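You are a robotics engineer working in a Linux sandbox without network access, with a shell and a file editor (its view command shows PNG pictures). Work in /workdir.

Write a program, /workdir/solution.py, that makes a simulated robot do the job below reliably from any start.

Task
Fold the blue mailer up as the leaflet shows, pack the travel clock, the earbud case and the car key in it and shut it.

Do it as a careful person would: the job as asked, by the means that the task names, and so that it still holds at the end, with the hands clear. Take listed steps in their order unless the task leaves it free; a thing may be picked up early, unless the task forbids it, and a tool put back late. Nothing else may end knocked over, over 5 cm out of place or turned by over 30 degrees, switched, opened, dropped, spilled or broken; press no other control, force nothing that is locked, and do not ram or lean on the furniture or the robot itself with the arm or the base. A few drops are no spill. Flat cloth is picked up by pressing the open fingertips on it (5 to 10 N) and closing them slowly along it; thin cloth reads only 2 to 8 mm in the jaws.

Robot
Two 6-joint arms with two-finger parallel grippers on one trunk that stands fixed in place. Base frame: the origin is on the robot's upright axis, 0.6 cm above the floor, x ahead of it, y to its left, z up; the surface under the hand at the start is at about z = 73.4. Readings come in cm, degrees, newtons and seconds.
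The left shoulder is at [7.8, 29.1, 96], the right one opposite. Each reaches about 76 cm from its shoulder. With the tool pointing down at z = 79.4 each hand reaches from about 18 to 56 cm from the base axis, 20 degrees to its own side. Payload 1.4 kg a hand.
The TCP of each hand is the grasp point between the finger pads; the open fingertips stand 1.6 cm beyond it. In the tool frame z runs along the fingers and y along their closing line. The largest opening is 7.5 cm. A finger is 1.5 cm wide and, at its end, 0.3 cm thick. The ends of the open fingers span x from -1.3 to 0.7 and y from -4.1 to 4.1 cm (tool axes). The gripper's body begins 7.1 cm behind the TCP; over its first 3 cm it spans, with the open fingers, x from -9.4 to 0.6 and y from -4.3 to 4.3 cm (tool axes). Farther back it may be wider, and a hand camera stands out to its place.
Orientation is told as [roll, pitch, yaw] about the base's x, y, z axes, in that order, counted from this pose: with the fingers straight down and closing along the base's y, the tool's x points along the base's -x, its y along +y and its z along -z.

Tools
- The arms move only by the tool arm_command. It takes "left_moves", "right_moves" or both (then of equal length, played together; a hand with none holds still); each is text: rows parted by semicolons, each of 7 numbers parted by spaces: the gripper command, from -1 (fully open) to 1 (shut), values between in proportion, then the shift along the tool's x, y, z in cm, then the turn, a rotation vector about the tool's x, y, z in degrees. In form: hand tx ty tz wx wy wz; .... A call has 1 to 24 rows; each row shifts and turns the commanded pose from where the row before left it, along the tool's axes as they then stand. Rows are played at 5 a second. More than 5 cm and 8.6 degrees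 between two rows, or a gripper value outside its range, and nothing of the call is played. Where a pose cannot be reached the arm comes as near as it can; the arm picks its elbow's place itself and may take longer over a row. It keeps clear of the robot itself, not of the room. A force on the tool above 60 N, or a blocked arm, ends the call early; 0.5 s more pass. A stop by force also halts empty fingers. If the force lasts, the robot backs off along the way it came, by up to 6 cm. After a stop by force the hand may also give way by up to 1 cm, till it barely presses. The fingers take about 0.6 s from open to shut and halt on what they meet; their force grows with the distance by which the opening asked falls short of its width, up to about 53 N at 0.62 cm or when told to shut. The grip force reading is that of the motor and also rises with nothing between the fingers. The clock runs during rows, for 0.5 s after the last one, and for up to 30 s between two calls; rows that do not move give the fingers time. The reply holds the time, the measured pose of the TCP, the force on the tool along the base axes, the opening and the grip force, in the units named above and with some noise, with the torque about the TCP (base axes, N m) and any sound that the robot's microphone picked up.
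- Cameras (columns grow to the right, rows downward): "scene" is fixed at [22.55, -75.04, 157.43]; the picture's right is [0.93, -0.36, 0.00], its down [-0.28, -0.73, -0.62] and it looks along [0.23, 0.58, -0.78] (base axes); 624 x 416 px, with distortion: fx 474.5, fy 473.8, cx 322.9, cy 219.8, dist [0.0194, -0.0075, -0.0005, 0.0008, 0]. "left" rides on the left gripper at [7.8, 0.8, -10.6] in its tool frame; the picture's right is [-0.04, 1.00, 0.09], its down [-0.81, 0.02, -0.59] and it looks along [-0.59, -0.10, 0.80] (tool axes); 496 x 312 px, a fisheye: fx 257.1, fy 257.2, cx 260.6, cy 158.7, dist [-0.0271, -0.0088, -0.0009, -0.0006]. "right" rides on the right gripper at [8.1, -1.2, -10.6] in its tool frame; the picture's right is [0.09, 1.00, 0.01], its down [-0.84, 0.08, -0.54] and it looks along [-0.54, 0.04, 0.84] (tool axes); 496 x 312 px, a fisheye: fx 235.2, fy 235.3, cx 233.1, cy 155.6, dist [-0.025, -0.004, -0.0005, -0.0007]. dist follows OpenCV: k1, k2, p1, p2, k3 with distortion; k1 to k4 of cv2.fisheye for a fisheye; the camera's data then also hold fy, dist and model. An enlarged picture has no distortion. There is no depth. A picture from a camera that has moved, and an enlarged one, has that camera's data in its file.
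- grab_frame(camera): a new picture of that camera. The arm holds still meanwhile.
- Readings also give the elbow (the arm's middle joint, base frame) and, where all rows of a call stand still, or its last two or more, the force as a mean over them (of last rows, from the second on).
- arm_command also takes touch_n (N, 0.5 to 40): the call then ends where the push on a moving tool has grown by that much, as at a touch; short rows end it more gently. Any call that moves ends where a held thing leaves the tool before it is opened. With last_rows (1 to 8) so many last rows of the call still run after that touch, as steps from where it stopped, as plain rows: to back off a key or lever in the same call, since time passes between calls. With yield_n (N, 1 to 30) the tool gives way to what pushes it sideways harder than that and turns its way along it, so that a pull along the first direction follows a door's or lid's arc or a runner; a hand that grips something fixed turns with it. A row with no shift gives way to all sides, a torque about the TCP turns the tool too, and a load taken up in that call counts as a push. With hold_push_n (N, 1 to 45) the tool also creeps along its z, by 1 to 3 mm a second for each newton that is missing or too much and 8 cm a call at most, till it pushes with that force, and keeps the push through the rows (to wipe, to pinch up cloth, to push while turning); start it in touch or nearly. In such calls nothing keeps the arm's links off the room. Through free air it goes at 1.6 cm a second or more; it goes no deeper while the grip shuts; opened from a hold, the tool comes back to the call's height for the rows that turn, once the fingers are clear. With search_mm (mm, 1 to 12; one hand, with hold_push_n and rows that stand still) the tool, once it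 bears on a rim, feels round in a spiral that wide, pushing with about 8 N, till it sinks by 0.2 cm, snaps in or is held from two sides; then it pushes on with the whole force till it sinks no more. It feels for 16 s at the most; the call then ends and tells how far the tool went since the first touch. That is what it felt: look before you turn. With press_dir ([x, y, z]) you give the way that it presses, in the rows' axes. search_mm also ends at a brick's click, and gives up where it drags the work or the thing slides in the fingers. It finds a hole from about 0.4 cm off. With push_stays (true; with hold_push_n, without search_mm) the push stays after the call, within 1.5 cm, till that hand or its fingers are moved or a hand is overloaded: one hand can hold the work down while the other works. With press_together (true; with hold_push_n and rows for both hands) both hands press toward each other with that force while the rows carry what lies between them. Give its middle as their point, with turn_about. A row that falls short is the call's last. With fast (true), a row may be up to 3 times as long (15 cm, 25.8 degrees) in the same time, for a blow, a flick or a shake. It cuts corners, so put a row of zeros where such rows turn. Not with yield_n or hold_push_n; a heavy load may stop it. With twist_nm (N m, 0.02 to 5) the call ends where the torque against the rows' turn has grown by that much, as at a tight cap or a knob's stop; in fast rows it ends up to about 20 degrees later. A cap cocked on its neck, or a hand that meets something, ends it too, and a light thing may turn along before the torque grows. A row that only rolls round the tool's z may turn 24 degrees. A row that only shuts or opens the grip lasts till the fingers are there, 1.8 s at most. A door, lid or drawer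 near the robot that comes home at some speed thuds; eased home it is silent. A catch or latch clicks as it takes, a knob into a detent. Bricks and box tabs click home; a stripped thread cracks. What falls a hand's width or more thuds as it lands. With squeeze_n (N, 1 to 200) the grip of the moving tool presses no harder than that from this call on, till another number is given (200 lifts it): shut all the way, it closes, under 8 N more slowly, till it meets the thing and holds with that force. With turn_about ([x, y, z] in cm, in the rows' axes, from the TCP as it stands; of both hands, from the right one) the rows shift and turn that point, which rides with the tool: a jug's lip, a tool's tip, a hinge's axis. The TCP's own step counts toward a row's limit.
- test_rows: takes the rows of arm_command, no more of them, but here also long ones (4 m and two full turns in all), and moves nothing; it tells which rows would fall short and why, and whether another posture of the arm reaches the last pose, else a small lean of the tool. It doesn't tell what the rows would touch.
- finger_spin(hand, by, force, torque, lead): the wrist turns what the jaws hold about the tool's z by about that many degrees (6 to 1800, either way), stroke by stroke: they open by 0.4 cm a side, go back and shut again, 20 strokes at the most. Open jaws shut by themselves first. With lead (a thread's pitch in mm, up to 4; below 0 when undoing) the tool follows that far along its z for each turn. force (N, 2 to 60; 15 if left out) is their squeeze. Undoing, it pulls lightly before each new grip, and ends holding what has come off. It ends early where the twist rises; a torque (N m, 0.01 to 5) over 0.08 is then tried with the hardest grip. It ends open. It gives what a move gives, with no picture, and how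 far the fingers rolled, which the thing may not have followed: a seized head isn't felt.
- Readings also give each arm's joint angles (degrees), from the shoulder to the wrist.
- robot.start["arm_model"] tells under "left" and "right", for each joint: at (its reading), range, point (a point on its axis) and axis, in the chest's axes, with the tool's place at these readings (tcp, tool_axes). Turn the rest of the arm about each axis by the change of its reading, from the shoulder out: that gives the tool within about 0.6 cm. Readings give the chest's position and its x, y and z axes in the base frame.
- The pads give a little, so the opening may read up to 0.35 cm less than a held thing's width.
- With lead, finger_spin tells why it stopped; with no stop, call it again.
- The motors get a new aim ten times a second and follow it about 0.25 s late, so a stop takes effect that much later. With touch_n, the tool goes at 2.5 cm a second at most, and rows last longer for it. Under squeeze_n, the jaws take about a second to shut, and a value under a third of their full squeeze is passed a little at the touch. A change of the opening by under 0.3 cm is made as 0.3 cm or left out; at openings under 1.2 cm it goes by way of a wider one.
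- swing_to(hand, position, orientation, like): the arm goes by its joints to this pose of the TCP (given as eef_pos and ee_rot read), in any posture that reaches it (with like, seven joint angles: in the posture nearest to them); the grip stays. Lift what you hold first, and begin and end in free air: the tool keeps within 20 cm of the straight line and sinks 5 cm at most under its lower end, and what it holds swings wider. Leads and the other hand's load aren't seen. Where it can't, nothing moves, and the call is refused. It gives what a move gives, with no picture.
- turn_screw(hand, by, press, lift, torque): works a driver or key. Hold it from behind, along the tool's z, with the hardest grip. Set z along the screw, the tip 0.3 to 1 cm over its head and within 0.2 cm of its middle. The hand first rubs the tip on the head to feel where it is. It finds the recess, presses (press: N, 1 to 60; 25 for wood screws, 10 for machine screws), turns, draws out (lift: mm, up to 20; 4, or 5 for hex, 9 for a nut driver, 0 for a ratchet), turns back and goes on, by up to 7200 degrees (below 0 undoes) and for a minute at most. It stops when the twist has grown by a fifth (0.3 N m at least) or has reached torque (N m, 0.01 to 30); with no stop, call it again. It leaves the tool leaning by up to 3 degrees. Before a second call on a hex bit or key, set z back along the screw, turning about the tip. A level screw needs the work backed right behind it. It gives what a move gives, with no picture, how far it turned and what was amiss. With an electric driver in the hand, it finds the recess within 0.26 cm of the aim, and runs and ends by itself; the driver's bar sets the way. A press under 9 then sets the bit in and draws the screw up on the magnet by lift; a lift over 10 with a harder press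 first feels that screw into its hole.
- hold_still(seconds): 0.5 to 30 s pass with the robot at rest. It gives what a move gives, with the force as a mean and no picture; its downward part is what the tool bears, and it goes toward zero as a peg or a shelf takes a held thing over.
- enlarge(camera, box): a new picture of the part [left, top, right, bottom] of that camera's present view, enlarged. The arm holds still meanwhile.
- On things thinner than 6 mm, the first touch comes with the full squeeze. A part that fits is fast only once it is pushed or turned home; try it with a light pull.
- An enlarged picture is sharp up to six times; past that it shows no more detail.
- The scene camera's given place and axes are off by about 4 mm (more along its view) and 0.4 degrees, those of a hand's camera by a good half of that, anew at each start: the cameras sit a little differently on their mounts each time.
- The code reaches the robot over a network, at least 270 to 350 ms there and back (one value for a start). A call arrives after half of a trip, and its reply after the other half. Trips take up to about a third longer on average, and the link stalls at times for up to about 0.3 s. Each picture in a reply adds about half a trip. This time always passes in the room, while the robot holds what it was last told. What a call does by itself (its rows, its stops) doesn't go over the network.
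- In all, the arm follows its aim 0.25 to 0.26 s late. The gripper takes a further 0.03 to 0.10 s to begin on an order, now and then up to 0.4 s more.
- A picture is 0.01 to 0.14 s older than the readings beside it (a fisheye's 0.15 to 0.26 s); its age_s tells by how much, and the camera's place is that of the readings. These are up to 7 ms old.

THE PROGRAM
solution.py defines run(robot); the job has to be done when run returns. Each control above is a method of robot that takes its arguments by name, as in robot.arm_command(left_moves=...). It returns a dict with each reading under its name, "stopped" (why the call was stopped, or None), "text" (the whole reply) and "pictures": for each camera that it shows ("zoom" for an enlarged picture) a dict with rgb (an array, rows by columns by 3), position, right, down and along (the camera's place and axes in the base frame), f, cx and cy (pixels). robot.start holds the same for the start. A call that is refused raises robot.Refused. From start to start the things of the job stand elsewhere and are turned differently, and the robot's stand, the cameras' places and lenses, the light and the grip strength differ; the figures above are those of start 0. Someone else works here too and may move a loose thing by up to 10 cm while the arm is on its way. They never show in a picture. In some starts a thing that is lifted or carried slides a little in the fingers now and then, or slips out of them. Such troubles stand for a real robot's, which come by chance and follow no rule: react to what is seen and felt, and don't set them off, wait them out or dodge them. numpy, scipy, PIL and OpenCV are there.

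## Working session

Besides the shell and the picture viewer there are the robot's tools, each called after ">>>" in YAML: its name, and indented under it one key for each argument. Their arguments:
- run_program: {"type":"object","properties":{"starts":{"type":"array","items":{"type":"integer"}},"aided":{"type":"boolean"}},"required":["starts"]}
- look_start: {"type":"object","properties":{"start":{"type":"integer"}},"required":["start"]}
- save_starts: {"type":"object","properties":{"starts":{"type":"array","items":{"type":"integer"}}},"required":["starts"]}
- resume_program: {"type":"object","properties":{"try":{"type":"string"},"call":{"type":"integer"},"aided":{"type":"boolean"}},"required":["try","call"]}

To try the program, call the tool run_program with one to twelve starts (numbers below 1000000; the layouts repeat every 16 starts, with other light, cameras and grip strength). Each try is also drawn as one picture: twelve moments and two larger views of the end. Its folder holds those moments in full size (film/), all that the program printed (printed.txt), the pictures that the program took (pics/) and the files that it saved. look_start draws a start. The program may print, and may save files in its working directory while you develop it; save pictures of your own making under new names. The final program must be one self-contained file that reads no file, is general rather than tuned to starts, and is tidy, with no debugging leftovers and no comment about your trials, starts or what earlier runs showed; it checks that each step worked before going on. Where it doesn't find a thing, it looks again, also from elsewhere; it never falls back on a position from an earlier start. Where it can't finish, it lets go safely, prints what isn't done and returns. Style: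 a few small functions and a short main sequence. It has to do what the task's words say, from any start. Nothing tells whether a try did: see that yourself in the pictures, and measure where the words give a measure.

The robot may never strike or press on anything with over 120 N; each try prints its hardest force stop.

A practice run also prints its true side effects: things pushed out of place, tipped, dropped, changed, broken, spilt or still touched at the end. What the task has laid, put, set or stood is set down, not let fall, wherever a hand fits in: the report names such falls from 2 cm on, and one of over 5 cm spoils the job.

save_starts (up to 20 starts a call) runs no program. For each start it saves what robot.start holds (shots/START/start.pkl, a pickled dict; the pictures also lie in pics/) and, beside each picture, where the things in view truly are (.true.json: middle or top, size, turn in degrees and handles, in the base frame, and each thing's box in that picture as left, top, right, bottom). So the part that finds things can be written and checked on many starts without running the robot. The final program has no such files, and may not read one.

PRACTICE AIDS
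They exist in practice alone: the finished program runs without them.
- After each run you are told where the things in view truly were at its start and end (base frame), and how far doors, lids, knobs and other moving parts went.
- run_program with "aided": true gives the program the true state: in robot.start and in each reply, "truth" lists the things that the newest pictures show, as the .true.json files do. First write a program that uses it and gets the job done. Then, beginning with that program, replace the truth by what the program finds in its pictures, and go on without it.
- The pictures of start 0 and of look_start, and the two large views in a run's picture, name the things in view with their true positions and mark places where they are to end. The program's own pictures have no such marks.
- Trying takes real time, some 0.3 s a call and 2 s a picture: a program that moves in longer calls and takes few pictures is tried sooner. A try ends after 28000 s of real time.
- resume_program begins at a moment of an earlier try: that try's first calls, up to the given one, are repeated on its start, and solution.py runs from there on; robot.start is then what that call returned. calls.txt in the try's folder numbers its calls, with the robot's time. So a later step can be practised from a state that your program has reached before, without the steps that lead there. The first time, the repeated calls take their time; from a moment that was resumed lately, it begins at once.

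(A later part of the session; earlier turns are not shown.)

```bash
cd /workdir; cat src/3_camera.py src/4_fit.py src/5_cell.py
```

```text
# ---------------------------------------------------------------- pictures

def given_pose(data):
    axes = np.transpose([data[k] for k in ('right', 'down', 'along')])
    return pose(data['position'], Rotation.from_matrix(axes).as_rotvec(degrees=True))


class Picture:
    """A picture with its lens, and the readings of the arms as it was taken."""

    def __init__(self, arms, camera, box=None):
        reply = arms.robot.grab_frame(camera=camera) if box is None else arms.robot.enlarge(camera=camera, box=box)
        self.camera, self.data = camera, reply['pictures'][camera if box is None else 'zoom']
        self.hands = {h: Key(arms.read(h), arms.gap(h)) for h in HANDS}
        self.given = given_pose(self.data)
        self.pose = self.placed(arms.error[camera])

    def placed(self, error):
        """The camera's true pose, given the errors of its arm and of its mount."""
        T = self.given @ pose(error[-6:-3], error[-3:])
        if self.camera == 'scene':
            return T
        read = self.hands[self.camera].pose
        return true_pose(self.camera, read, error) @ inv(read) @ T

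    def pixels(self, points, camera_pose=None):
        d = self.data
        x, y, z = np.moveaxis(apply(inv(self.pose if camera_pose is None else camera_pose), points), -1, 0)
        if d.get('model') == 'fisheye':
            off = np.hypot(x, y) + 1e-9
            angle = np.minimum(np.arctan2(off, z), 1.5)
            gain = angle * np.polyval([*d['dist'][::-1], 1], angle ** 2) / off
        else:
            z = np.maximum(z, .1)
            square, (k1, k2) = np.minimum((x * x + y * y) / z ** 2, 1), d.get('dist', (0, 0))[:2]
            gain = (1 + k1 * square + k2 * square ** 2) / z
        return np.stack([d['cx'] + d['f'] * gain * x, d['cy'] + d.get('fy', d['f']) * gain * y], -1)

    def shows(self, point):
        """Whether the line of sight to a point passes clear of both arms."""
        B = np.array([balls(hand, k.pose, k.gap) for hand, k in self.hands.items()]) - self.pose[:3, 3]
        ray = unit(point - self.pose[:3, 3])
        return not ((B @ ray > 3) & (np.linalg.norm(np.cross(B, ray), axis=2) < RADII + .3)).any()

    def colours(self, blur=.7):
        return cv2.GaussianBlur(self.data['rgb'].astype(np.float32), (0, 0), blur)


def blueness(rgb):
    return (rgb[..., 2] - rgb[..., 0]) / (rgb[..., 2] + rgb[..., 0] + 20)


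def against_table(rgb):
    """Each pixel's brightness and hue relative to the table, which is taken to be the warmest wide area in view."""
    blue, shown = blueness(rgb), (blueness(rgb) < .1) & (rgb.max(-1) > 30)
    table = np.median(rgb[shown & (blue <= np.quantile(blue[shown], .35))], 0) if shown.any() else 255
    logs = np.log((rgb + 8) / (table + 8))
    return logs.mean(-1), logs - logs.mean(-1, keepdims=True)


def like_table(rgb):
    light, hue = against_table(rgb)
    return np.hypot(np.linalg.norm(hue, axis=-1) / .11, np.maximum(light / .45, -light / .8)) < 1


def sample(image, pixels):
    return map_coordinates(image, [pixels[..., 1], pixels[..., 0]], order=1)


def laid_on(picture, plane, half, scale):
    """The picture laid on a plane, rows along the plane's x and columns along its y; black where it shows nothing."""
    xs, ys = [np.arange(-h * scale, h * scale + 1) / scale for h in half]
    pixels = picture.pixels(apply(plane, np.stack(np.broadcast_arrays(xs[:, None], ys, 0), -1))).astype(np.float32)
    return cv2.remap(picture.colours(), pixels, None, cv2.INTER_LINEAR)


# ---------------------------------------------------------------- the flat blank as a calibration target

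ERROR_SIZES = np.r_[[2] * 6, .3, .3, .3, 1, 1, 1, [1] * 6, [.2] * 6]


def find_blank(pictures, z):
    """The rough pose of the flat blank, or None: its shape is slid over what is blue as seen from above."""
    middle, half = np.array([40, 0]), np.array([60, 90])
    maps = [laid_on(p, pose([*middle, z]), half, 1) for p in pictures]
    card, table = sum(blueness(rgb) > .2 for rgb in maps), sum(map(like_table, maps))
    votes = (card - table) / np.maximum(1, card + table)
    found = []
    for yaw in range(-180, 180, 3):
        shape = np.zeros((63, 63), np.float32)
        for p in PANELS.values():
            corners = p.corners @ pose(turn=[0, 0, yaw])[:2, :2].T + 31
            cv2.fillConvexPoly(shape, np.int32(corners[:, ::-1] * 16), 1, shift=4)
        match = cv2.matchTemplate(votes.astype(np.float32), shape, cv2.TM_CCORR) / shape.sum()
        found.append((match.max(), yaw, *np.unravel_index(match.argmax(), match.shape)))
    match, yaw, *cell = max(found)
    return pose([*(middle - half + cell + 31), z], [0, 0, yaw]) if match > .45 else None


def sight_blank(picture, blank, reaches):
    """The camera's pose in the blank's frame from the blank's outline, and weights that tell how sure it is; or None."""
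    rgb, camera, points = picture.colours(), inv(blank) @ picture.pose, OUTLINE + [0, 0, .15]
    planes = blueness(rgb), rgb[..., 0], rgb[..., 1]
    for reach in reaches:
        at = picture.pixels(points, camera)
        across = unit((picture.pixels(points + .1 * np.cross([0, 0, 1], OUTWARD), camera) - at)[:, ::-1] * [-1, 1])
        steps = np.arange(-reach - 2, reach + 2.1, .25)
        blue, red, green = [sample(plane, at[:, None] + steps[:, None] * across[:, None]) for plane in planes]
        drop = (blue[:, 5:-11] - blue[:, 11:-5]) * (blue[:, :-16] > .1) * (blue[:, 16:] < .04) * (red[:, 16:] > .85 * green[:, :-16])
        seen = drop.max(1) > .08
        if seen.sum() < 70:
            return None
        edge = at + steps[8:-8][drop.argmax(1)][:, None] * across

        def misses(x):
            off = picture.pixels(points[seen], camera @ pose(x[:3], x[3:])) - edge[seen]
            return np.r_[(off * across[seen]).sum(1), x * reach / 30]
        fit = least_squares(misses, np.zeros(6), loss='soft_l1', f_scale=reach / 6, max_nfev=8)
        camera = camera @ pose(fit.x[:3], fit.x[3:])
    if np.median(np.abs(fit.fun)) > .6:
        return None
    spread = 3 * inv(fit.jac.T @ fit.jac) + np.diag([.04] * 3 + [.12] * 3) ** 2
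    return camera, inv(np.linalg.cholesky(spread))


def fit_errors(arms, pictures, blank, reaches):
    """Set the errors of arms and cameras so that all pictures agree. Returns the blank's pose and the share that do."""
    sights = [(p, *s) for p in pictures if (s := sight_blank(p, blank, reaches))]

    def parts(x):
        return {'left': x[:24], 'right': x[24:48], 'scene': x[48:54]}, blank @ pose(x[54:57], [0, 0, x[57]])

    def misses(x):
        error, M = parts(x)
        return np.r_[np.ravel([weights @ numbers(inv(M @ camera) @ p.placed(error[p.camera])) for p, camera, weights in sights]),
                     x / np.r_[ERROR_SIZES, ERROR_SIZES, .4, .4, .8, .4, .4, .4, 5, 5, 2, 10]]
    x = np.r_[arms.error['left'], arms.error['right'], arms.error['scene'], 0, 0, 0, 0]
    slopes = (np.array([misses(x + .01 * d) for d in np.eye(58)]) - misses(x)).T / .01
    fit = least_squares(misses, x, lambda _: slopes.copy(), loss='soft_l1', f_scale=2, max_nfev=30)
    arms.error, blank = parts(fit.x)
    for p in pictures:
        p.pose = p.placed(arms.error[p.camera])
    return blank, (np.abs(fit.fun[:-58]).reshape(-1, 6).max(1) < 6).sum() / len(pictures)




# ---------------------------------------------------------------- the mailer's state from pictures

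RINGS = [np.vstack([np.linspace([*a, 0], [*b, 0], int(np.linalg.norm(b - a) / 1.6) + 1, endpoint=False)
                    for a, b in zip(p.corners, np.roll(p.corners, -1, 0))]) for p in PANELS.values()]
RING_ENDS = np.cumsum([0] + [len(ring) for ring in RINGS])
OWNER = np.repeat(np.arange(len(RINGS)), np.diff(RING_ENDS))
FOLLOWER = np.concatenate([np.roll(np.arange(a, b), -1) for a, b in zip(RING_ENDS, RING_ENDS[1:])])
WITHIN = np.array([outside(p.corners, np.dstack(np.mgrid[-128:128, -128:128] + .5) / 4) < 0 for p in PANELS.values()])
SWINGS = {'front': (0, 105), 'back': (0, 110), 'lid': (-35, 95), 'flap': (-10, 115), 'front ear': (-60, 120), 'back ear': (-90, 120),
          'wing': (-30, 125), 'outer': (0, 91), 'top': (0, 100), 'inner': (-5, 125)}
# A state is the mailer's x, y and yaw, followed by the angles of its hinges.
STATE = ['x', 'y', 'yaw'] + HINGES
LEAST, MOST = np.transpose([SWINGS.get(name.rstrip('+-'), (-999, 999)) for name in STATE])


def state_of(box, angles):
    return np.array([*box[:2, 3], yaw_of(box), *map(angles.get, HINGES)])


class Evidence:
    """Pictures, all turned toward the mailer and brought to one scale, against which a state can be scored."""
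    SCALE, HALF = 5, 40

    def __init__(self, pictures, middle, level):
        self.level, self.eyes = level, np.array([p.pose[:3, 3] for p in pictures])
        self.lenses, self.blue, self.edges = map(np.array, zip(*[self.study(p, middle) for p in pictures]))

    def study(self, picture, middle):
        """The projection, how much each pixel speaks for card, and the edges there with their angles doubled."""
        T = looking(picture.pose[:3, 3], middle)
        far = np.linalg.norm(middle - T[:3, 3])
        lens = np.array([[0, far, self.HALF], [far, 0, self.HALF], [0, 0, 1 / self.SCALE]]) * self.SCALE @ inv(T)[:3]
        rgb = laid_on(picture, T @ pose([0, 0, far]), [self.HALF] * 2, self.SCALE)
        blue, hidden = blueness(rgb), np.uint8((rgb.max(2) < 12) | (picture.camera == 'scene'))
        for hand, k in picture.hands.items():
            for (x, y, z), radius in zip(apply(lens, balls(hand, k.pose, k.gap)), RADII):
                if z > radius + 2:
                    cv2.circle(hidden, (int(x / z), int(y / z)), int((1.3 * radius / z + .04) * far * self.SCALE), 1, -1)
        hidden = (hidden > 0) & (blue < .14) & ~like_table(rgb)
        logs = np.log(rgb + 15)
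        edges = ((cv2.Sobel(logs, -1, 0, 1) - 1j * cv2.Sobel(logs, -1, 1, 0)) ** 2).mean(2)
        near = np.ones((5, 5))
        edges *= cv2.dilate(np.uint8(blue > .15), near) * cv2.erode(cv2.medianBlur(np.uint8(~hidden), 7), near) / (np.abs(edges) + .12)
        edges = cv2.GaussianBlur(np.dstack([edges.real, edges.imag]), (0, 0), 1) @ np.complex64([1, 1j])
        return lens, np.clip((blue - .13) / .12, -1, 1) * ~hidden, edges

    def share(self, state):
        """The share of all that is blue which a state accounts for."""
        return self.score(state, False) * self.SCALE ** 2 / (self.blue.clip(0).sum() + 2000)

    def score(self, state, sharp=True):
        """How well a state explains the pictures, in square centimetres of card."""
        frames = pose([*state[:2], self.level], [0, 0, state[2]]) @ folded(state[3:])
        points = carried(frames[OWNER], np.vstack(RINGS))
        eyes = (self.eyes - frames[:, None, :3, 3]) @ frames[:, :3, :3]
        faces = points + .15 * np.sign(eyes[OWNER, :, 2].T)[..., None] * frames[OWNER, :3, 2]
        seen = faces @ self.lenses[:, :, :3].swapaxes(1, 2) + self.lenses[:, None, :, 3]
        pixels, total = seen[..., :2] / np.maximum(seen[..., 2:], 3), 0
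        for blue, corners in zip(self.blue, np.int32(pixels * 16)):
            card = np.zeros(blue.shape, np.uint8)
            for a, b in zip(RING_ENDS, RING_ENDS[1:]):
                cv2.fillConvexPoly(card, corners[a:b], 1, shift=4)
            total += cv2.mean(blue, card)[0] * cv2.countNonZero(card) / self.SCALE ** 2
        if not sharp:
            return total
        middles = np.float32(((points + points[FOLLOWER]) / 2 - frames[:, None, :3, 3]) @ frames[:, :3, :3])
        (u, v, z), (eye_u, eye_v, eye_z) = middles.transpose(2, 0, 1)[:, :, None], np.float32(eyes).transpose(2, 0, 1)[..., None]
        share = z / (z - eye_z + 1e-6)
        cells = [np.uint8(np.clip(4 * (a + share * (b - a)) + 128, 0, 255)) for a, b in ((u, eye_u), (v, eye_v))]
        covered = (WITHIN[np.arange(len(frames))[:, None, None], cells[0], cells[1]] & (z * np.sign(eye_z) < -.2)).any(0)
        columns, rows = np.int32(np.clip((pixels + pixels[:, FOLLOWER]) / 2 + .5, 0, 2 * self.HALF * self.SCALE)).transpose(2, 0, 1)
        strokes = (pixels[:, FOLLOWER] - pixels) @ [1, -1j]
        along = (self.edges[np.arange(len(rows))[:, None], rows, columns] * strokes ** 2).real / (np.abs(strokes) + .1)
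        return total + ((along - .2 * np.abs(strokes)) * ~covered).sum() / self.SCALE


def climb(merit, state, ways, sizes):
    """Go uphill from a state, by ever smaller steps along the given ways."""
    best = merit(state)
    for size, way, sign in product(sizes, ways, (1, -1)):
        while (value := merit(trial := np.clip(state + sign * size * way, LEAST, MOST))) > best:
            state, best = trial, value
    return state


def fit_state(evidence, before, expected):
    """The state that best explains the pictures. What they do not show is taken to be as it was, or as expected."""
    def merit(state, sharp=True):
        off = np.minimum(np.abs(state - before), np.abs(state - expected)) / np.r_[1, 1, 4, [12] * len(HINGES)]
        return evidence.score(state, sharp) - 3 * np.log1p(off ** 2).sum()

    def slid(state):
        return climb(lambda s: merit(s, False), state, slides, (4, 2, 2, 1, 1, .5))

    def loose(state):
        locked = [s for s in '+-' if state @ (axis['outer' + s] + axis['top' + s] + axis['inner' + s]) > 255]
        return [h for h in HINGES if 'top' not in h and not (h[-1] in locked and ('ear' in h or 'inner' in h))]

    def tuned(state, *sizes):
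        chains = [(a, b) for a, b in (('back', 'lid'), ('lid', 'flap'), ('outer+', 'inner+'), ('outer-', 'inner-')) if b in loose(state)]
        return climb(merit, state, slides + [10 * axis[h] for h in loose(state)] + [10 * (axis[a] - 1.6 * axis[b]) for a, b in chains], sizes)
    axis = dict(zip(STATE, np.eye(len(STATE))))
    slides = [axis['x'], axis['y'], 4 * axis['yaw']]
    starts = [expected, before, slid(expected), slid(before)]
    if max(map(evidence.share, starts)) < .7:
        starts.append(max((slid(expected + by @ np.array(slides)) for by in product((-10, 0, 10), repeat=3)), key=evidence.share))
    state = max((tuned(s, .5, .25) for s in starts), key=merit)
    for _ in range(3):
        start = state
        for h in loose(state):
            trials = [state + (angle - state @ axis[h]) * axis[h] for angle in range(*SWINGS[h.rstrip('+-')], 7)]
            state = max([state] + [climb(merit, s, [axis[h]], [2.5]) for s in sorted(trials, key=merit)[-2:]], key=merit)
        state = tuned(state, .3, .15)
        if np.abs(state - start).max() < 10:
            break
    return tuned(state, .1, .05)
# ---------------------------------------------------------------- the work cell

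# Places of the left hand's camera, each with the point that it looks at; z is counted from the table.
EYES = {'front': ((23, 31, 30), (40, 5, 4)), 'side': ((38, 39, 25), (40, 11, 0)), 'rear': ((51, 33, 26), (42, 6, 2)),
        'far': ((28, 48, 27), (40, 8, 3)), 'top': ((35, 9, 31), (36, 0, 0))}


class Cell:
    """What is known of the table and the mailer, and the hands' moves in the mailer's frame."""

    def __init__(self, robot):
        self.arms, self.random = Arms(robot), np.random.default_rng(0)
        self.box, self.angles, self.mirrored = None, dict.fromkeys(HINGES, 0.), False
        self.level, self.ahead = 74., 0.  # height of the card on the table; how much farther out the table makes us work
        self.held, self.grasp = dict.fromkeys(HANDS), None
        self.scene, self.seen, self.table, self.things = None, None, None, {}
        self.mounts = {h: inv(self.arms.read(h)) @ given_pose(robot.start['pictures'][h]) for h in HANDS}

    def hand(self, role):
        return role if role in HANDS else HANDS[(role == 'r') != self.mirrored]

    def hinge(self, name):
        return name.translate(str.maketrans('+-', '-+')) if self.mirrored else name

    def angle(self, name):
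        return self.angles[self.hinge(name)]

    def expect(self, angles):
        self.angles.update({self.hinge(name): angle for name, angle in angles.items()})

    def station(self, x, y, yaw):
        T = pose([x + self.ahead, y, self.level], [0, 0, yaw])
        return MIRROR_Y @ T @ MIRROR_X if self.mirrored else T

    def placed(self, role, k, box=None):
        """A key in the base frame. Keys for 'l' and 'r' are in the mailer's frame, those for 'left' and 'right' are not."""
        if role in HANDS:
            return k
        M = (self.box if box is None else box) @ (MIRROR_X if self.mirrored else np.eye(4))
        return Key(M @ k.pose @ (MIRROR_Y if self.mirrored else np.eye(4)), k.gap, M[:3, :3] @ k.push)

    def go(self, role, *keys, **options):
        return self.arms.move({self.hand(role): [self.placed(role, k) for k in keys]}, **options)

    def ease(self, role, *keys, box=None):
        """How well a hand gets to all these keys; below zero it does not."""
        hand, worst = self.hand(role), 9
        for k in keys:
            T = self.placed(role, k, box).pose
            worst = min(worst, margin(hand, T, self.arms.error[hand][:6]) / 4 - 1)
            worst = min(worst, room_to_chest(balls(hand, T, k.gap)) - 1.5) if worst > 0 else worst
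        return worst

    def travel(self, role, k, make_way=True):
        """Go to a key through free air, by a detour if the straight way is not clear."""
        hand, k = self.hand(role), self.placed(role, k)
        other, start = HANDS[hand == 'left'], self.arms.pose(hand)
        if not self.held[other] and room_between(balls(hand, *k[:2]), balls(other, self.arms.pose(other), 7.5)) < 4 and make_way:
            self.stand_by(other, 'far')
        neighbour = balls(other, self.arms.pose(other), self.arms.gap(other))
        card = cKDTree([[0, 0, 0]] if self.box is None else np.vstack([apply(self.box @ fold(n, self.angles), FILL[n]) for n in PANELS]))

        def room(T):
            B = balls(hand, T, max(k.gap, self.arms.gap(hand)))
            return min(room_to_chest(B), room_between(B, neighbour), (card.query(B)[0] - RADII).min(),
                       (B[:, 2] - RADII).min() - self.level - 1.5, 66 + self.ahead - (B[:, 0] + RADII).max(),
                       margin(hand, T, self.arms.error[hand][:6]) / 3 + 2)

        def lack(stops):
            worst = 0
            for T in (T for A, B in zip([start] + stops, stops) for T in between(hand, A, B, 3, 12)):
                worst = max(worst, min(2.5, *(free + .2 * distance(T, end) @ [1, .2] for end, free in ends)) - .4 - room(T))
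                if worst >= least:
                    break
            return worst
        ends, way, least = [(T, room(T)) for T in (start, k.pose)], None, 2
        straight = between(hand, start, k.pose, 3, 12)
        for spread in np.arange(150) ** .6:
            via = changed(straight[self.random.integers(len(straight))], spread * self.random.normal([0, 0, .3, 0, 0, 0], [.6] * 3 + [1] * 3))
            stops = [via, k.pose] if spread else [k.pose]
            if least > 0 and (short := lack(stops)) < least:
                way, least = stops, short
        if way is None:
            raise Stuck('no free way for the %s hand' % hand)
        self.go(hand, *[Key(T, k.gap) for T in way], step=4.5, wait=1)
        self.arms.sync(hand)

    def let_go(self, role):
        """Open the jaws a little and draw the tool back along itself."""
        hand = self.hand(role)
        here = Key(self.arms.pose(hand), min(7.5, self.arms.gap(hand) + (2.5 if self.arms.gap(hand) > .1 else 0)))
        self.held[hand], self.arms.trim[hand] = None, np.zeros(6)
        back = max((by for by in (2, 4, 6, 7.5) if self.ease(hand, drawn_back(here, by)) > -1), default=0)
        self.go(hand, here, here, here, drawn_back(here, back), squeeze_n=200)

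    def gaze(self, hand, eye, target):
        """The key at which a hand's camera stands at the eye and sees the target past its fingertips."""
        camera = looking(*np.multiply([eye, target], [1, SIDE[hand], 1]) + [self.ahead, 0, self.level])
        return Key(camera @ pose(turn=[0, -17, 0]) @ pose(turn=[0, 0, 90]) @ inv(self.mounts[hand]), 7.5)

    def stand_by(self, role, eye='front'):
        hand = self.hand(role)
        if self.held[hand]:
            self.let_go(hand)
        self.travel(hand, self.gaze(hand, *EYES[eye]), eye == 'top')

    def check_grip(self, role, what, least=.1, most=.5):
        if not least < self.arms.gap(self.hand(role)) < most:
            raise Stuck('the %s is not in the jaws' % what)
        self.held[self.hand(role)] = what

    def overview(self):
        """The scene camera's picture, enlarged round the mailer."""
        points = np.vstack([apply(self.box @ fold(n, self.angles), FILL[n]) for n in PANELS])
        pixels = self.scene.pixels(np.vstack([points + [x, y, 0] for x, y in product((-4, 4), repeat=2)]))
        size = self.scene.data['rgb'].shape[1::-1]
        return Picture(self.arms, 'scene', np.clip([pixels.min(0), pixels.max(0)], 0, size).ravel().tolist())

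    def view(self, hand, eye):
        self.stand_by(hand, eye)
        return Picture(self.arms, hand)

    def look(self):
        """Bring the mailer's pose and angles in line with what the free hands' cameras and the scene camera see."""
        free = sorted((h for h in HANDS if not self.held[h]), key=lambda h: -self.arms.pose(h)[2, 3])
        for eyes in (('rear', 'side', 'front')[len(free) - 1:], ('rear', 'far', 'front')):
            pictures = [self.view(hand, eye) for hand in free for eye in eyes] + [self.overview()]
            evidence, expected = Evidence(pictures, apply(self.box, [0, 3, 5]), self.level), state_of(self.box, self.angles)
            self.seen[2] += 360 * round((expected[2] - self.seen[2]) / 360)
            state = fit_state(evidence, self.seen, expected)
            self.box = pose([*state[:2], self.level], [0, 0, state[2]])
            if evidence.share(state) > .6:
                self.seen, self.angles = state, dict(zip(HINGES, state[3:]))
                return
        raise Stuck('the mailer cannot be made out')


def calibration_views(c, hand, count=18):
    """Pictures of the flat blank from poses like those that the folding will use."""
    here, keys, outline = Picture(c.arms, hand), [], apply(c.box, OUTLINE[::5])
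    height, width = here.data['rgb'].shape[:2]
    for attempt in range(6000):
        x, y, z, lean_x, lean_y, head = c.random.uniform([28, -10, 8, -45, -10, 60], [50, 28, 22, 10, 60, 230])
        k = key([x, y * SIDE[hand], z + c.level], (lean_x, lean_y * SIDE[hand]), head * SIDE[hand], 7.5)
        pixels = here.pixels(outline, k.pose @ c.mounts[hand]) / [width, height]
        if len(keys) < count and (np.abs(pixels - [.5, .25]) < [.42, .25]).all(1).mean() > .55 - attempt / 8000 and c.ease(hand, k) > 1.5:
            keys.append(k)
    pictures = [here]
    while keys:
        keys.sort(key=lambda k: -distance(k.pose, c.arms.pose(hand)) @ [2, 1])
        c.travel(hand, keys.pop())
        pictures.append(Picture(c.arms, hand))
    c.stand_by(hand)
    return pictures


def calibrate(c):
    """Find the blank, and measure on it where the hands and the cameras truly are."""
    for _ in range(3):
        pictures = [c.view(hand, eye) for eye, hand in product(('rear', 'side', 'far', 'front'), HANDS)]
        c.scene = Picture(c.arms, 'scene')
        c.box = find_blank(pictures + [c.scene], c.level)
        if c.box is None:
            continue
        pictures += [c.overview()] + calibration_views(c, 'left') + calibration_views(c, 'right') + [c.scene]
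        for reaches in ((40, 30, 20, 12, 8, 5, 3, 3), (10, 5, 3, 3)):
            c.box, agreeing = fit_errors(c.arms, pictures, c.box, reaches)
        c.level, c.seen = c.box[2, 3], state_of(c.box, c.angles)
        if agreeing > .75:
            return
    raise Stuck('the flat mailer could not be made out')
```

```bash
cd /workdir; cat src/6_survey.py src/8_pack.py; cat dev/hooks.py dev/x_top.py
```

```text
# ---------------------------------------------------------------- the table and the things on it

Thing = namedtuple('Thing', 'name place yaw width')  # yaw: the way that its length lies
SIZES = {'earbud case': (4.4, 6.2), 'car key': (3.6, 6.6), 'travel clock': (5.2, 5.2)}
SURVEY_EYES = [EYES['top']] + [((x, y, 29), (x + 14, y, 0)) for y, x in product((12, 29, 46), (36, 27, 18))]


def turn_between(a, b):
    period = 90 if a.name == 'travel clock' else 180
    return (b.yaw - a.yaw + period / 2) % period - period / 2


def tidied(mask, closing, opening):
    for operation, size in ((cv2.MORPH_CLOSE, closing), (cv2.MORPH_OPEN, opening)):
        mask = cv2.morphologyEx(np.uint8(mask), operation, cv2.getStructuringElement(cv2.MORPH_ELLIPSE, (size, size)))
    return mask


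def things_in(picture, level, middle, half, scale=8):
    """The things that a picture shows near a place: a pink case, a black key, and a red clock with a white dial."""
    rgb = laid_on(picture, pose([*middle, level + 1.1]), half, scale)
    (light, hue), redness = against_table(rgb), (rgb[..., 0] + 8) / (rgb[..., 1] + 8)
    redder, cooler = hue[..., 0] - hue[..., 1], hue[..., 2] - hue[..., 0]
    red, grey = redder - light / 3 > .33, (cooler > .12) & (redness < 1.22) & (blueness(rgb) < .13)
    pink = (redder > .04) & (hue[..., 1] < -.05) & (light > -.3) & ~red
    masks = {'earbud case': tidied(pink, 3, 13), 'car key': tidied(grey & (light < -.22), 7, 15),
             'travel clock': tidied(red | grey & (light > 0), 7, 7)}
    unseen = cv2.dilate(np.uint8(rgb.max(2) == 0), np.ones((9, 9))) > 0
    for name, mask in masks.items():
        for outline in cv2.findContours(mask, cv2.RETR_EXTERNAL, cv2.CHAIN_APPROX_NONE)[0]:
            centre, sides, yaw = cv2.minAreaRect(np.float32(outline[:, 0, ::-1] / scale + middle - half))
            off, slant = np.sort(sides) - SIZES[name], np.linalg.norm(picture.pose[:2, 3] - centre) / (picture.pose[2, 3] - level)
            if slant < 1.5 and off.min() > -1.1 and off.max() < 1.2 + slant and cv2.contourArea(outline) > .7 * np.prod(sides) * scale ** 2:
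                within = cv2.drawContours(0 * mask, [outline], 0, 1, -1) > 0
                if not unseen[within].any() and picture.shows([*centre, level]) and (name != 'travel clock' or red[within].mean() > .1):
                    yield Thing(name, np.array(centre), yaw + 90 * (sides[1] > sides[0]), min(sides))


def table_in(pictures, level):
    """The corners of the table's top."""
    middle, half = np.array([45, 0]), np.array([35, 70])
    maps = [laid_on(p, pose([*middle, level - .15]), half, 1) for p in pictures]
    mask = tidied(sum(map(like_table, maps)) >= 2, 1, 5)
    parts = [part for part in cv2.findContours(mask, cv2.RETR_EXTERNAL, cv2.CHAIN_APPROX_SIMPLE)[0] if cv2.contourArea(part) > 400]
    if not parts:
        raise Stuck('the table cannot be made out')
    return cv2.convexHull(np.float32(np.vstack(parts)[:, 0, ::-1] + middle - half))[:, 0]


def on_table(c, places):
    """How far places, given as complex numbers, lie within the table's edges."""
    return -outside(c.table, np.stack([np.real(places), np.imag(places)], -1))


def agreed(c, pictures, names):
    """Note those of the named things that at least two pictures show at one place; return the names of the others."""
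    found = [t for p in pictures for t in things_in(p, c.level, (42, 0), (30, 66)) if on_table(c, t.place @ [1, 1j]) > 0]
    missing = []
    for name in names:
        groups = [[b for b in found if b.name == name and np.linalg.norm(a.place - b.place) < 1.5] for a in found if a.name == name]
        group = max(groups, key=len, default=[])
        if len(group) < 2:
            missing.append(name)
        else:
            c.things[name] = min(group, key=lambda a: sum(abs(turn_between(a, b)) / 20 + np.linalg.norm(a.place - b.place) for b in group))
    return missing


def survey(c, names=tuple(SIZES)):
    """Look over the whole table for the named things, from other places again if one is not found."""
    pictures = []
    for spread in (0, 5, 8):
        for hand, (eye, target) in product(HANDS, SURVEY_EYES):
            by = c.random.normal(0, spread, 3) * [1, 1, .3]
            k = c.gaze(hand, eye + by, target + by * [2, 2, 0])
            if c.ease(hand, k) > -4:
                c.travel(hand, k)
                pictures.append(Picture(c.arms, hand))
        pictures.append(Picture(c.arms, 'scene'))
        if c.table is None:
            c.table = table_in(pictures, c.level)
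            c.ahead = np.clip(10 - on_table(c, 40), 0, 6)
        if not (names := agreed(c, pictures, names)):
            return
    raise Stuck('the %s cannot be found' % names[0])


def look_closely(c, name, hand, leeway):
    """Find a thing anew in the picture of a hand that is near it. Returns whether it is there to be seen."""
    place = c.things[name].place
    found = [t for t in things_in(Picture(c.arms, hand), c.level, place, (16, 16)) if t.name == name]
    c.things[name] = min(found, key=lambda t: np.linalg.norm(t.place - place), default=c.things[name])
    if np.linalg.norm(c.things[name].place - place) > leeway:
        raise Stuck('the %s has moved' % name)
    return bool(found)
# ---------------------------------------------------------------- the three things

PACKING_LEAN = 27  # keeps the gripper's body off the upright lid
SLOTS = {'earbud case': -3.6, 'car key': 3.9, 'travel clock': .4}  # u at which each is set down


def grasps(c, thing, lean):
    """(ease, hand, key) for the ways to take a thing across its width, the easiest first."""
    heads = thing.yaw + np.arange(0, 360, 90 if thing.name == 'travel clock' else 180)
    options = [(hand, key([*thing.place, c.level + .6], lean * cs(head), head, 7.5)) for hand, head in product(HANDS, heads)]
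    return sorted(((c.ease(hand, k, shifted(k, 0, 0, 8), drawn_back(k, 7)), hand, k) for hand, k in options), key=lambda option: -option[0])


def rake(c, thing):
    """Draw a thing toward the nearer shoulder with the fingertips."""
    hand = HANDS[int(thing.place[1] < 0)]
    way = unit([6, 30 * SIDE[hand]] - thing.place)
    keys = [key([*(thing.place + far * way), c.level + z], lean * way, np.degrees(np.arctan2(way[1], way[0])), 2)
            for far, z, lean in ((-6, 5, 50), (-6, .7, 50), (0, .7, 35), (7, .7, 20), (5, 7, 20))]
    c.travel(hand, keys[0])
    c.go(hand, *keys[1:], step=1.5)
    c.things[thing.name] = thing._replace(place=thing.place + 9 * way)


def pick_up(c, name, choose, height):
    """Lift a thing with the hand and key that choose gives for it. It is looked at anew on the way down."""
    thing = c.things[name]
    hand, k = choose(thing)
    if c.arms.pose(HANDS[hand == 'left'])[2, 3] < c.level + 16:
        c.stand_by(HANDS[hand == 'left'])
    c.travel(hand, drawn_back(k, 7))
    if not look_closely(c, name, hand, 2):
        survey(c, [name])
        raise Stuck('the %s had to be sought' % name)
    k = on(pose([*c.things[name].place, 0], [0, 0, turn_between(thing, c.things[name])]) @ pose([*-thing.place, 0]), k)
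    c.go(hand, drawn_back(k, 4))
    if c.go(hand, k, step=1, touch_n=8):
        raise Stuck('a finger met something beside the %s' % name)
    look_closely(c, name, hand, 1.3)
    c.go(hand, opened(k, 0), wait=6, squeeze_n=22)
    c.go(hand, shifted(opened(k, 0), 0, 0, height), step=2)
    check_load(c, hand, name)
    return hand


def check_load(c, hand, name):
    c.check_grip(hand, name, SIZES[name][0] - 1.1, SIZES[name][0] + 1)


def set_down(c, hand, k, height, slack):
    name = c.held[hand]
    c.travel(hand, shifted(k, 0, 0, height))
    check_load(c, hand, name)
    c.go(hand, k, step=1, touch_n=10)
    if c.arms.pose(hand)[2, 3] > k.pose[2, 3] + 1.2:
        c.go(hand, k._replace(push=(0, 0, -6)), step=.5, wait=2)
    check_load(c, hand, name)
    loose = opened(k, min(7.5, c.arms.gap(hand) + slack))
    c.go(hand, loose, wait=3, squeeze_n=200)
    c.held[hand] = None
    c.things[name] = c.things[name]._replace(place=apply(k.pose, TIP)[:2], yaw=yaw_of(k.pose))
    c.go(hand, shifted(loose, 0, 0, height), step=2)


def fairway(c):
    """Points of the table over which the blank and the hands may sweep."""
    stations = [c.box, c.station(*SIDEWAYS)]
    boxes = [changed(c.box, s * change(*stations)) for s in np.linspace(0, 1, 12)]
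    turning = [changed(c.station(*a), s * change(c.station(*a), c.station(*b)))
               for a, b in ((SIDEWAYS, HALF_TURNED), (HALF_TURNED, FACING)) for s in np.linspace(0, 1, 6)]
    blank = np.vstack(list(FILL.values()))[::3]
    return cKDTree(np.vstack([apply(M, blank) for M in boxes] + [apply(M, blank[blank[:, 1] < 12]) for M in turning])[:, :2])


def put_aside(c, name):
    """Move a thing to a free place from which it is easily packed."""
    swept, others, goal = fairway(c), np.array([t.place for t in c.things.values() if t.name != name]), {}
    places = np.array(list(product(range(26, 52 + int(c.ahead), 3), range(-54, 55, 3))), float)
    free = np.min([swept.query(places)[0] - 9, on_table(c, places @ [1, 1j]) - 6, cKDTree(others).query(places)[0] - 10], 0)

    def choose(thing):
        options = [(min(2, ease) - lean / 50, hand, k, lean) for lean in (0, 15, -15, 30) for ease, hand, k in grasps(c, thing, lean) if ease > 0]
        options = [(min(merit, elbow_room(c, name, k)), hand, k, lean) for merit, hand, k, lean in options]
        best = []
        for i in np.argsort(np.linalg.norm(places - thing.place, axis=1) - 8 * np.minimum(free, 3))[:25]:
            for merit, hand, k, lean in sorted(options, key=lambda option: -option[0])[:6]:
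                head = np.degrees(np.arctan2(30 * SIDE[hand] - places[i, 1], 6 - places[i, 0]))
                down, up = [key([*places[i], c.level + .6], tilt * cs(head), head) for tilt in (lean, PACKING_LEAN)]
                ease = c.ease(hand, down, up, shifted(down, 0, 0, 8), shifted(up, 0, 0, 8))
                best.append((min(merit, ease) + min(free[i], 3) / 2 - np.linalg.norm(places[i] - thing.place) / 60, hand, k, down))
        if not best:
            rake(c, thing)
            raise Stuck('the %s lay too far out to take' % name)
        _, hand, k, goal['key'] = max(best, key=lambda option: option[0])
        return hand, k
    set_down(c, pick_up(c, name, choose, 4), goal['key'], 4, 2)


def elbow_room(c, name, k):
    """How far the open fingers stay from the other things."""
    fingers = apply(k.pose, [TIP + [0, y, 0] for y in (-4.2, 4.2)])[:, :2]
    return min(np.linalg.norm(fingers - t.place, axis=1).min() - 4 for t in c.things.values() if t.name != name)


def handy(c, name):
    """The best grasp for packing a thing: (merit, hand, key)."""
    return max(((min(ease, 2 * elbow_room(c, name, k) + 1), hand, k) for ease, hand, k in grasps(c, c.things[name], PACKING_LEAN)),
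               key=lambda option: option[0])


def in_box(c, name):
    return apply(inv(c.box), [*c.things[name].place, c.level])[:2]


def packed(c, name):
    return (np.abs(in_box(c, name)) < [8, 5]).all()


def pack(c, name):
    """Lay a thing in the mailer. For the last one the jaws first spread the other two apart."""
    release_front(c)
    merit, hand, _ = handy(c, name)
    if merit < 0:
        return put_aside(c, name)
    if name == 'travel clock':
        def at(z, gap):
            return on(c.box, key([SLOTS[name], -.2, z], (0, -PACKING_LEAN), -90, gap))
        c.travel(hand, at(10, 0))
        c.go(hand, at(.9, 0), step=1, touch_n=8)
        wide = min(6.5, c.things[name].width + .6)
        c.go(hand, *[at(.9, gap) for gap in (*np.linspace(0, wide, 12), wide, wide, 4.5)], at(10, 4.5))
    hand = pick_up(c, name, lambda thing: handy(c, name)[1:], 9)
    set_down(c, hand, on(c.box, key([SLOTS[name], -.2, .95], (0, -PACKING_LEAN))), 10.5, .8)


# ---------------------------------------------------------------- the lid

UPRIGHT = 88  # the back wall's angle between the locked side walls


def fold_wing(c):
    """Sweep the wing round against the lid and squeeze it there, so that it springs back to a right angle."""
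    def upright(lid):
        return fold('lid', {'back': UPRIGHT, 'lid': lid}) @ inv(fold('back', {'back': 90}))

    def at(angle, lid=0, off=0, away=0):
        point = spot('wing+', [90, 0, angle], 12.7, 18 + angle / 70, -.25 - off) + [away, 0, 0]
        return on(upright(lid), key(point, (60, 0), 180, max(0, np.interp(angle, [100, 160], [7.6, 6.3]) - point[1]), -1))

    def squeeze(gap, away=0):
        return on(upright(0), key([5.8 + .84 * away, 5.75 + .3 * gap, 14.5 + .54 * away], (57, 0), 180, gap))
    hold_front(c, 10)
    start, lid = max(0, c.angle('wing+') - 10), c.angle('back') + c.angle('lid') - UPRIGHT
    c.travel('r', at(start, lid, 2.5, 5))
    c.go('r', at(start, lid, 2.5), wait=1)
    c.go('r', *[at(a, np.interp(a, [90, 140], [3, 0])) for a in np.linspace(start, 155, 15)])
    c.go('r', squeeze(0), wait=4, squeeze_n=200)
    c.go('r', *[squeeze(3)] * 3, squeeze(3, 7))
    c.expect({'wing+': 93, 'lid': -2})


def crease_flap(c):
    def at(flap, lid=0, gap=0, away=0):
        T = fold('flap', {'back': UPRIGHT, 'lid': lid, 'flap': flap}) @ inv(fold('back', {'back': 90}))
        return on(T, key([5.3 + away, 5.9, 20.6], (60, 0), 180, gap))
    hold_front(c, 10)
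    flap, lid = c.angle('flap'), c.angle('lid')
    c.travel('r', at(flap, lid, 4, 6))
    c.go('r', at(flap, lid, 4), at(flap, lid), wait=3, squeeze_n=200)
    c.check_grip('r', 'flap')
    c.go('r', *[at(flap + (112 - flap) * s, lid - (30 + lid) * s * s) for s in np.linspace(0, 1, 12)], wait=1)
    c.go('r', *[at(112 - 55 * s, 21 * s * s - 30) for s in np.linspace(0, 1, 6)], *[at(57, -9, 3)] * 3, at(57, -9, 3, 7))
    c.held[c.hand('r')] = None
    c.expect({'flap': 52, 'lid': -9})


def shut(c):
    """While the left hand backs the box, one finger of the right lowers the lid and the other tucks its flap in."""
    def backing(off=0, away=0, force=0):
        return key([1.5 - away, 7.05 + off, 2.8 + .3 * away], (-58, 0), push=(0, -force, 0))

    def on_flap(lid, flap, off=0):
        lean = np.interp(lid, [0, 50], [45, 25]), np.interp(lid, [0, 50], [-10, 5])
        return key(spot('flap', [90, lid, flap], 0, 27, -.3 - off), lean, 0, 7.2, 1)

    def astride(lid, flap, force=0):
        top = spot('lid', [90, lid], 0, 20.8, -.2)
        span = top - spot('flap', [90, lid, flap], 0, 27.9, -.35)
        roll = min(np.interp(lid, [0, 50], [-15, 5]), -np.degrees(np.arctan2(span[2], span[1])))
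        return on(about(top, [-roll, 0, 0]), key(top, (np.interp(lid, [0, 50], [45, 25]), 0), 0, min(7.4, np.linalg.norm(span)), -1,
                                                 (0, *(-force * cs(90 + lid)))))

    def on_lid(lid, off=0, force=0):
        return key(spot('lid', [90, lid], 0, 20.8, -.2 - off), (25, np.interp(lid, [67, 78], [-25, -5])), 0,
                   np.interp(lid, [67, 78], [5, 7]), -1, (0, 0, -force))
    release_front(c)
    lid, flap, hand = c.angle('lid'), c.angle('flap'), c.hand('r')
    c.travel('l', backing(2.5, 8))
    c.go('l', backing(2), backing(), wait=1)
    c.travel('r', on_flap(lid, flap, 2.5))
    c.go('r', *[on_flap(a, flap) for a in np.arange(lid, 26, 6)], *[astride(a, 35) for a in (38, 46, 53) if a > lid - 8], wait=1)
    c.go('r', *[astride(53, 50 + 55 * s, 4 * s) for s in np.linspace(0, 1, 8)])
    c.go('l', backing(force=2))
    c.arms.trim[hand] = change(c.arms.pose(hand), c.placed('r', astride(53, 105)).pose)
    c.go('r', astride(53, 105, 4), wait=1)
    c.go('r', *[astride(a, 111, 4) for a in np.linspace(53, 67, 6)], wait=1)
    c.arms.trim[hand] = np.zeros(6)
    c.go('r', *[on_lid(a) for a in np.linspace(69, 80, 5)])
    c.go('r', *[on_lid(a) for a in np.linspace(83, 91, 3)], on_lid(91, 0, 2), wait=1)
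    c.go('r', on_lid(90), on_lid(90, 1), on_lid(90, 6))
    c.go('l', backing(2.5), backing(2.5, 8))
    c.expect({'lid': 90, 'flap': 90})




# ======================= development hooks (not part of the final program)
import pickle, zlib, time as _time, traceback
np.set_printoptions(suppress=True, linewidth=200, precision=2)
_NAMES = {'front wall': 'front', 'back wall': 'back', 'lid': 'lid', 'tuck flap': 'flap'}
for _n, _s in (('left', '-'), ('right', '+')):
    _NAMES.update({_n + ' ' + a: b + _s for a, b in (('front ear', 'front ear'), ('back ear', 'back ear'), ('outer wall', 'outer'), ('wall top', 'top'), ('inner wall', 'inner'), ('lid wing', 'wing'))})
_SH = lambda n: {'front': 'F', 'back': 'B'}.get(n, n if n in ('lid', 'flap') else ''.join(w[0] for w in n.split()) + n[-1])
class _D: n = 0; truth = {}; G = np.eye(4); states = {}; last = {}; stage = 0; looks = 0; log = []; c = None
_print = print
def _say(*a):
    _D.said.append(' '.join(map(str, a))); open('log.txt', 'w').write('\n'.join(_D.said) + '\n')
print = _say; _D.said = []
def _detail(*a):
    _D.log.append(' '.join(map(str, a))); open('detail.txt', 'w').write('\n'.join(_D.log) + '\n')
class _Robot:
    def __init__(s, r): s.r = r; s.start = r.start; s.Refused = r.Refused; s.take(r.start)
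    def take(s, r):
        for t in r.get('truth') or []: _D.truth[t['name']] = dict(t, n=_D.n)
    def __getattr__(s, k):
        def f(**a):
            r = getattr(s.r, k)(**a); _D.n += 1
            if r.get('pictures'): s.take(r)
            if k == 'arm_command':
                extra = [l for l in r['text'].split('\n') if l and not l.startswith(('clock', 'left_', 'right_', 'chest', 'left joints', 'right joints', 'stops so', 'stopped in'))]
                if extra or r['stopped']: _say('   !! #%d' % _D.n, (r['stopped'] or '')[:100], [e[:190] for e in extra])
            return r
        return f
def _true_state():
    T = _D.truth
    if 'blue mailer' not in T: return None
    m = T['blue mailer']; A = [(0, 0)]; B = [m['centre'][:2]]
    for n, p in {'back wall': (0, 5.9), 'front wall': (0, -5.9), 'left outer wall': (-9.83, 0), 'right outer wall': (9.83, 0)}.items():
        t = T.get('blue mailer ' + n)
        if t and t['n'] >= _D.since: A.append(p); B.append(t['pivot'][:2])
    A = np.array(A) @ [1, 1j]; B = np.array(B) @ [1, 1j]
    r = np.sum((B - B.mean()) * np.conj(A - A.mean())) + 40 * np.exp(1j * np.radians(m['yaw'])); r /= abs(r); p = B.mean() - r * A.mean()
    M = pose([p.real, p.imag, m['centre'][2] if m['tilt'] else (m['centre'][2] + m['foot_top_z'][0] + .15) / 2], [0, 0, np.angle(r, deg=True)])
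    ang = {_NAMES[n[12:]]: t['now'] for n, t in T.items() if 'now' in t and t['n'] >= _D.since}
    things = {n: (apply(_D.G, T[n]['centre']), T[n]['yaw'] + 90 + yaw_of(_D.G), T[n]['tilt'], T[n]['size'], T[n]['n'] >= _D.since) for n in SIZES if n in T}
    return dict(box=_D.G @ M, angles=ang, tilt=m['tilt'], things=things)
_D.since = 0
def _pack(p):
    d = dict(p.data); d['rgb'] = cv2.imencode('.png', d['rgb'])[1]
    return dict(camera=p.camera, data=d, hands={h: tuple(k[:2]) for h, k in p.hands.items()})
def _plain(c):
    d = {k: v for k, v in c.__dict__.items() if k not in ('arms', 'scene', 'things', 'grasp')}
    d['arms'] = dict(aim={h: tuple(k) for h, k in c.arms.aim.items()}, error=c.arms.error, reply={k: v for k, v in c.arms.reply.items() if k not in ('pictures', 'truth')})
    if hasattr(c, 'things'): d['things'] = {n: tuple(t) for n, t in c.things.items()}
    if getattr(c, 'grasp', None): d['grasp'] = tuple(c.grasp)
    d['scene'] = dict(c.scene.__dict__, data=dict(c.scene.data, rgb=c.scene.data['rgb'].shape), hands={h: tuple(k) for h, k in c.scene.hands.items()})
    d['scene'] = {k: v for k, v in d['scene'].items() if k in ('camera', 'data', 'hands', 'given', 'pose')}
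    return pickle.loads(pickle.dumps(d))
def _restore(c, d):
    d = dict(d); a = d.pop('arms'); c.arms.aim = {h: Key(*k) for h, k in a['aim'].items()}; c.arms.error = a['error']; c.arms.reply = a['reply']
    c.scene = Picture.__new__(Picture); c.scene.__dict__.update(d.pop('scene')); c.scene.data = dict(c.scene.data, rgb=np.zeros(c.scene.data['rgb'], 'u1'))
    if 'things' in d: c.things = {n: Thing(*t) for n, t in d.pop('things').items()}
    if 'grasp' in d: c.grasp = Key(*d.pop('grasp'))
    c.__dict__.update(d)
def _checkpoint(c):
    _D.states[_D.n] = zlib.compress(pickle.dumps((_plain(c), {k: getattr(_D, k) for k in ('n', 'truth', 'G', 'last', 'stage', 'looks')})))
    pickle.dump(_D.states, open('states.pkl', 'wb'))
_taken = []
_pinit = Picture.__init__
def _pi(s, *a, **k): _pinit(s, *a, **k); _taken.append(s)
Picture.__init__ = _pi
def _dump(tag, c, before, t):
    if SAVE: pickle.dump(dict(tag=tag, n=_D.n, pics=[_pack(p) for p in _taken], before=before, after=_plain(c), truth=t), open('L%03d_%s.pkl' % (_D.looks, tag.replace(' ', '_')), 'wb'))
    _D.looks += 1; _taken.clear()
def _true_things(c, t, names=None):
    for n, v in t['things'].items():
        if v[4] and (names is None or n in names): c.things[n] = Thing(n, v[0][:2], v[1], min(v[3][:2]))
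_look = getattr(Cell, 'look', None)
def _dlook(c, *a, **k):
    before = _plain(c); _D.since = _D.n; _taken.clear(); t0 = _time.process_time()
    fail = None
    try: _look(c, *a, **k)
    except Stuck as e: fail = e
    t = _true_state()
    if 'box' in TRUTH: c.box = t['box'].copy(); c.box[2, 3] = c.level; c.angles.update(t['angles'])
    if 'things' in TRUTH: _true_things(c, t)
    ang = t['angles'] if t else c.angles
    ch = {n: a for n, a in ang.items() if abs(a - _D.last.get(n, 0)) > 2.5}; _D.last.update(ch)
    err = ''
    if t and 'box' not in TRUTH:
        e = change(t['box'], c.box)[[0, 1, 5]]
        err = (' ERR %s' % e.round(1) if (np.abs(e) > [.25, .25, 1.2]).any() else '') + ''.join(' ERR %s=%.0f(%.0f)' % (_SH(n), c.angles[n], a) for n, a in ang.items() if abs(a - c.angles[n]) > 7 and n[:3] not in ('top', 'inn'))
    line = '  #%d (%.1f %.1f %.0f)%s %s%s' % (_D.n, *c.box[:2, 3], yaw_of(c.box), ' tilt%d' % t['tilt'] if t and t['tilt'] > 1 else '', ' '.join('%s=%.0f' % (_SH(n), a) for n, a in sorted(ch.items())), err)
    if t and _D.tag.startswith('pack'): line += ' ' + ' '.join('%s%s y%.0f t%d' % (n[-4:], apply(inv(t['box']), v[0]).round(1), (v[1] - yaw_of(t['box'])) % 180, v[2]) for n, v in t['things'].items() if np.abs(apply(inv(t['box']), v[0])).max() < 12)
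    _say(_D.tag, line); _detail('LOOK', line); _dump(_D.tag, c, before, t); _checkpoint(c)
    if fail: raise fail
Cell.look = _dlook; _D.tag = 'start'
_go = Cell.go
def _dgo(c, role, *keys, **k):
    try: return _go(c, role, *keys, **k)
    finally:
        f = traceback.extract_stack()[-2]; h = c.hand(role); r = c.arms.reply
        if f.name != 'travel':
            tip = apply(inv(c.box) @ c.arms.pose(h), TIP) * [-1 if c.mirrored else 1, 1, 1]; extra = ''
            if f.name in WATCH:
                _D.since = _D.n; c.overview(); t = _true_state(); _taken.pop()
                if t: extra = ' | %s t%d ' % (numbers(inv(c.box) @ t['box'])[[0, 1, 2, 5]].round(1), t['tilt']) + ' '.join('%s=%.0f' % (_SH(n), a) for n, a in sorted(t['angles'].items()) if abs(a - _D.last.get(n, 0)) > 1.5)
            _detail('#%d' % _D.n, f.name, role, 'tip', tip.round(1), 'lag', change(c.arms.aim[h].pose, c.arms.read(h)).round(1), 'F', r[h + '_ft_force'], 'gap', r[h + '_finger_gap'], extra)
Cell.go = _dgo
_work = work
def work(c, *steps, **k):
    def wrap(s):
        def do(c):
            _D.tag = s.what.replace('the ', '').replace("'", '')[:22] + ('~' if c.mirrored else ''); _detail('STEP', _D.tag)
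            if any(w in s.what for w in STOP): raise SystemExit
            s.do(c)
        return s._replace(do=do)
    _work(c, *map(wrap, steps), **k)
_calibrate = calibrate
def _dcal(c):
    try: _calibrate(c)
    finally:
        t = _true_state()
        if t and c.box is not None: _D.G = c.box @ inv(t['box']); _say('cal', change(t['box'], c.box)[[0, 1, 2, 5]], c.arms.error['left'][:6].round(1), c.arms.error['right'][:6].round(1), '#%d' % _D.n)
        _dump('cal', c, None, _true_state())
_survey = survey
def survey(c, *a):
    before = _plain(c); _D.since = _D.n; _taken.clear()
    try: _survey(c, *a)
    finally:
        t = _true_state(); _dump('survey', c, before, t)
        if not a: _D.stage += 1; _checkpoint(c)
        _say('survey #%d %.1f' % (_D.n, c.ahead), *['%s(%.0f %.0f)' % (n[-4:], *v.place) for n, v in c.things.items()])
        for n in (a[0] if a else SIZES):
            if n in c.things: _thing_err(c, t, n, .8, 12)
def _thing_err(c, t, name, far, turn):
    if t and name in t['things']:
        v = t['things'][name]; e = (c.things[name].place - v[0][:2]).round(1), round(turn_between(c.things[name], Thing(name, 0, v[1], 0)))
        if np.abs(e[0]).max() > far or abs(e[1]) > turn: _say('   ERR', name, *e)
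_closely = look_closely
def look_closely(c, name, *a):
    before = _plain(c); _D.since = _D.n; _taken.clear()
    try: return _closely(c, name, *a)
    finally:
        t = _true_state(); _dump('close ' + name, c, before, t); _thing_err(c, t, name, .4, 6)
def _stage(i, f):
    def g(c):
        if i >= _D.stage: _D.stage = i; {calibrate: _dcal, _survey: survey}.get(f, f)(c)
    return g
STAGES = tuple((w, _stage(i, f)) for i, (w, f) in enumerate(STAGES))
_run = run; _cinit = Cell.__init__
def _ci(c, robot):
    if RESUME:
        d, e = min((pickle.loads(zlib.decompress(r)) for r in RESUME), key=lambda s: abs(s[0]['arms']['reply']['clock'] - robot.start['clock']) / 5 + sum(np.abs(np.subtract(s[0]['arms']['reply'][h + '_eef_pos'], robot.start[h + '_eef_pos'])).sum() for h in HANDS)); robot.start = dict(d['arms']['reply'], pictures=dict.fromkeys(HANDS, dict(position=[0, 0, 0], right=[1, 0, 0], down=[0, 1, 0], along=[0, 0, 1])))
    _cinit(c, robot); _D.c = c
    if RESUME:
        _restore(c, d)
        for k, v in e.items(): setattr(_D, k, v)
Cell.__init__ = _ci
def run(robot):
    try: main(Cell(_Robot(robot))) if 'main' in globals() else _run(_Robot(robot))
    except SystemExit: print('dev stop')
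    except Exception as e: print(repr(e), [(f.name, f.line[:60]) for f in traceback.extract_tb(e.__traceback__)[-4:]])
    _print(_D.said[-1][:300])
def peek(c, tag='', *cams):
    _D.since = _D.n; c.overview()
    for h in cams: Picture(c.arms, c.hand(h))
    t = _true_state(); r = c.arms.reply; m = [-1 if c.mirrored else 1, 1, 1]
    print(tag, numbers(inv(c.box) @ t['box'])[[0, 1, 2, 5]].round(1), ' '.join('%s=%.0f' % (_SH(n), a) for n, a in sorted(t['angles'].items()) if abs(a - _D.last.get(n, 0)) > 1.5),
          *[(ro, (m * apply(inv(c.box) @ c.arms.pose(c.hand(ro)), TIP)).round(1).tolist(), r[c.hand(ro) + '_ft_force'], r[c.hand(ro) + '_finger_gap']) for ro in 'r'])

_packf = pack
def pack(c, name):
    _packf(c, name)
    if name == 'travel clock' and packed(c, name):
        before = _plain(c); _D.since = _D.n; _taken.clear()
        for h in sorted(HANDS, key=lambda h: c.arms.pose(h)[2, 3]): c.view(h, 'top'); c.stand_by(h)
        _dump('inside', c, before, _true_state())
```

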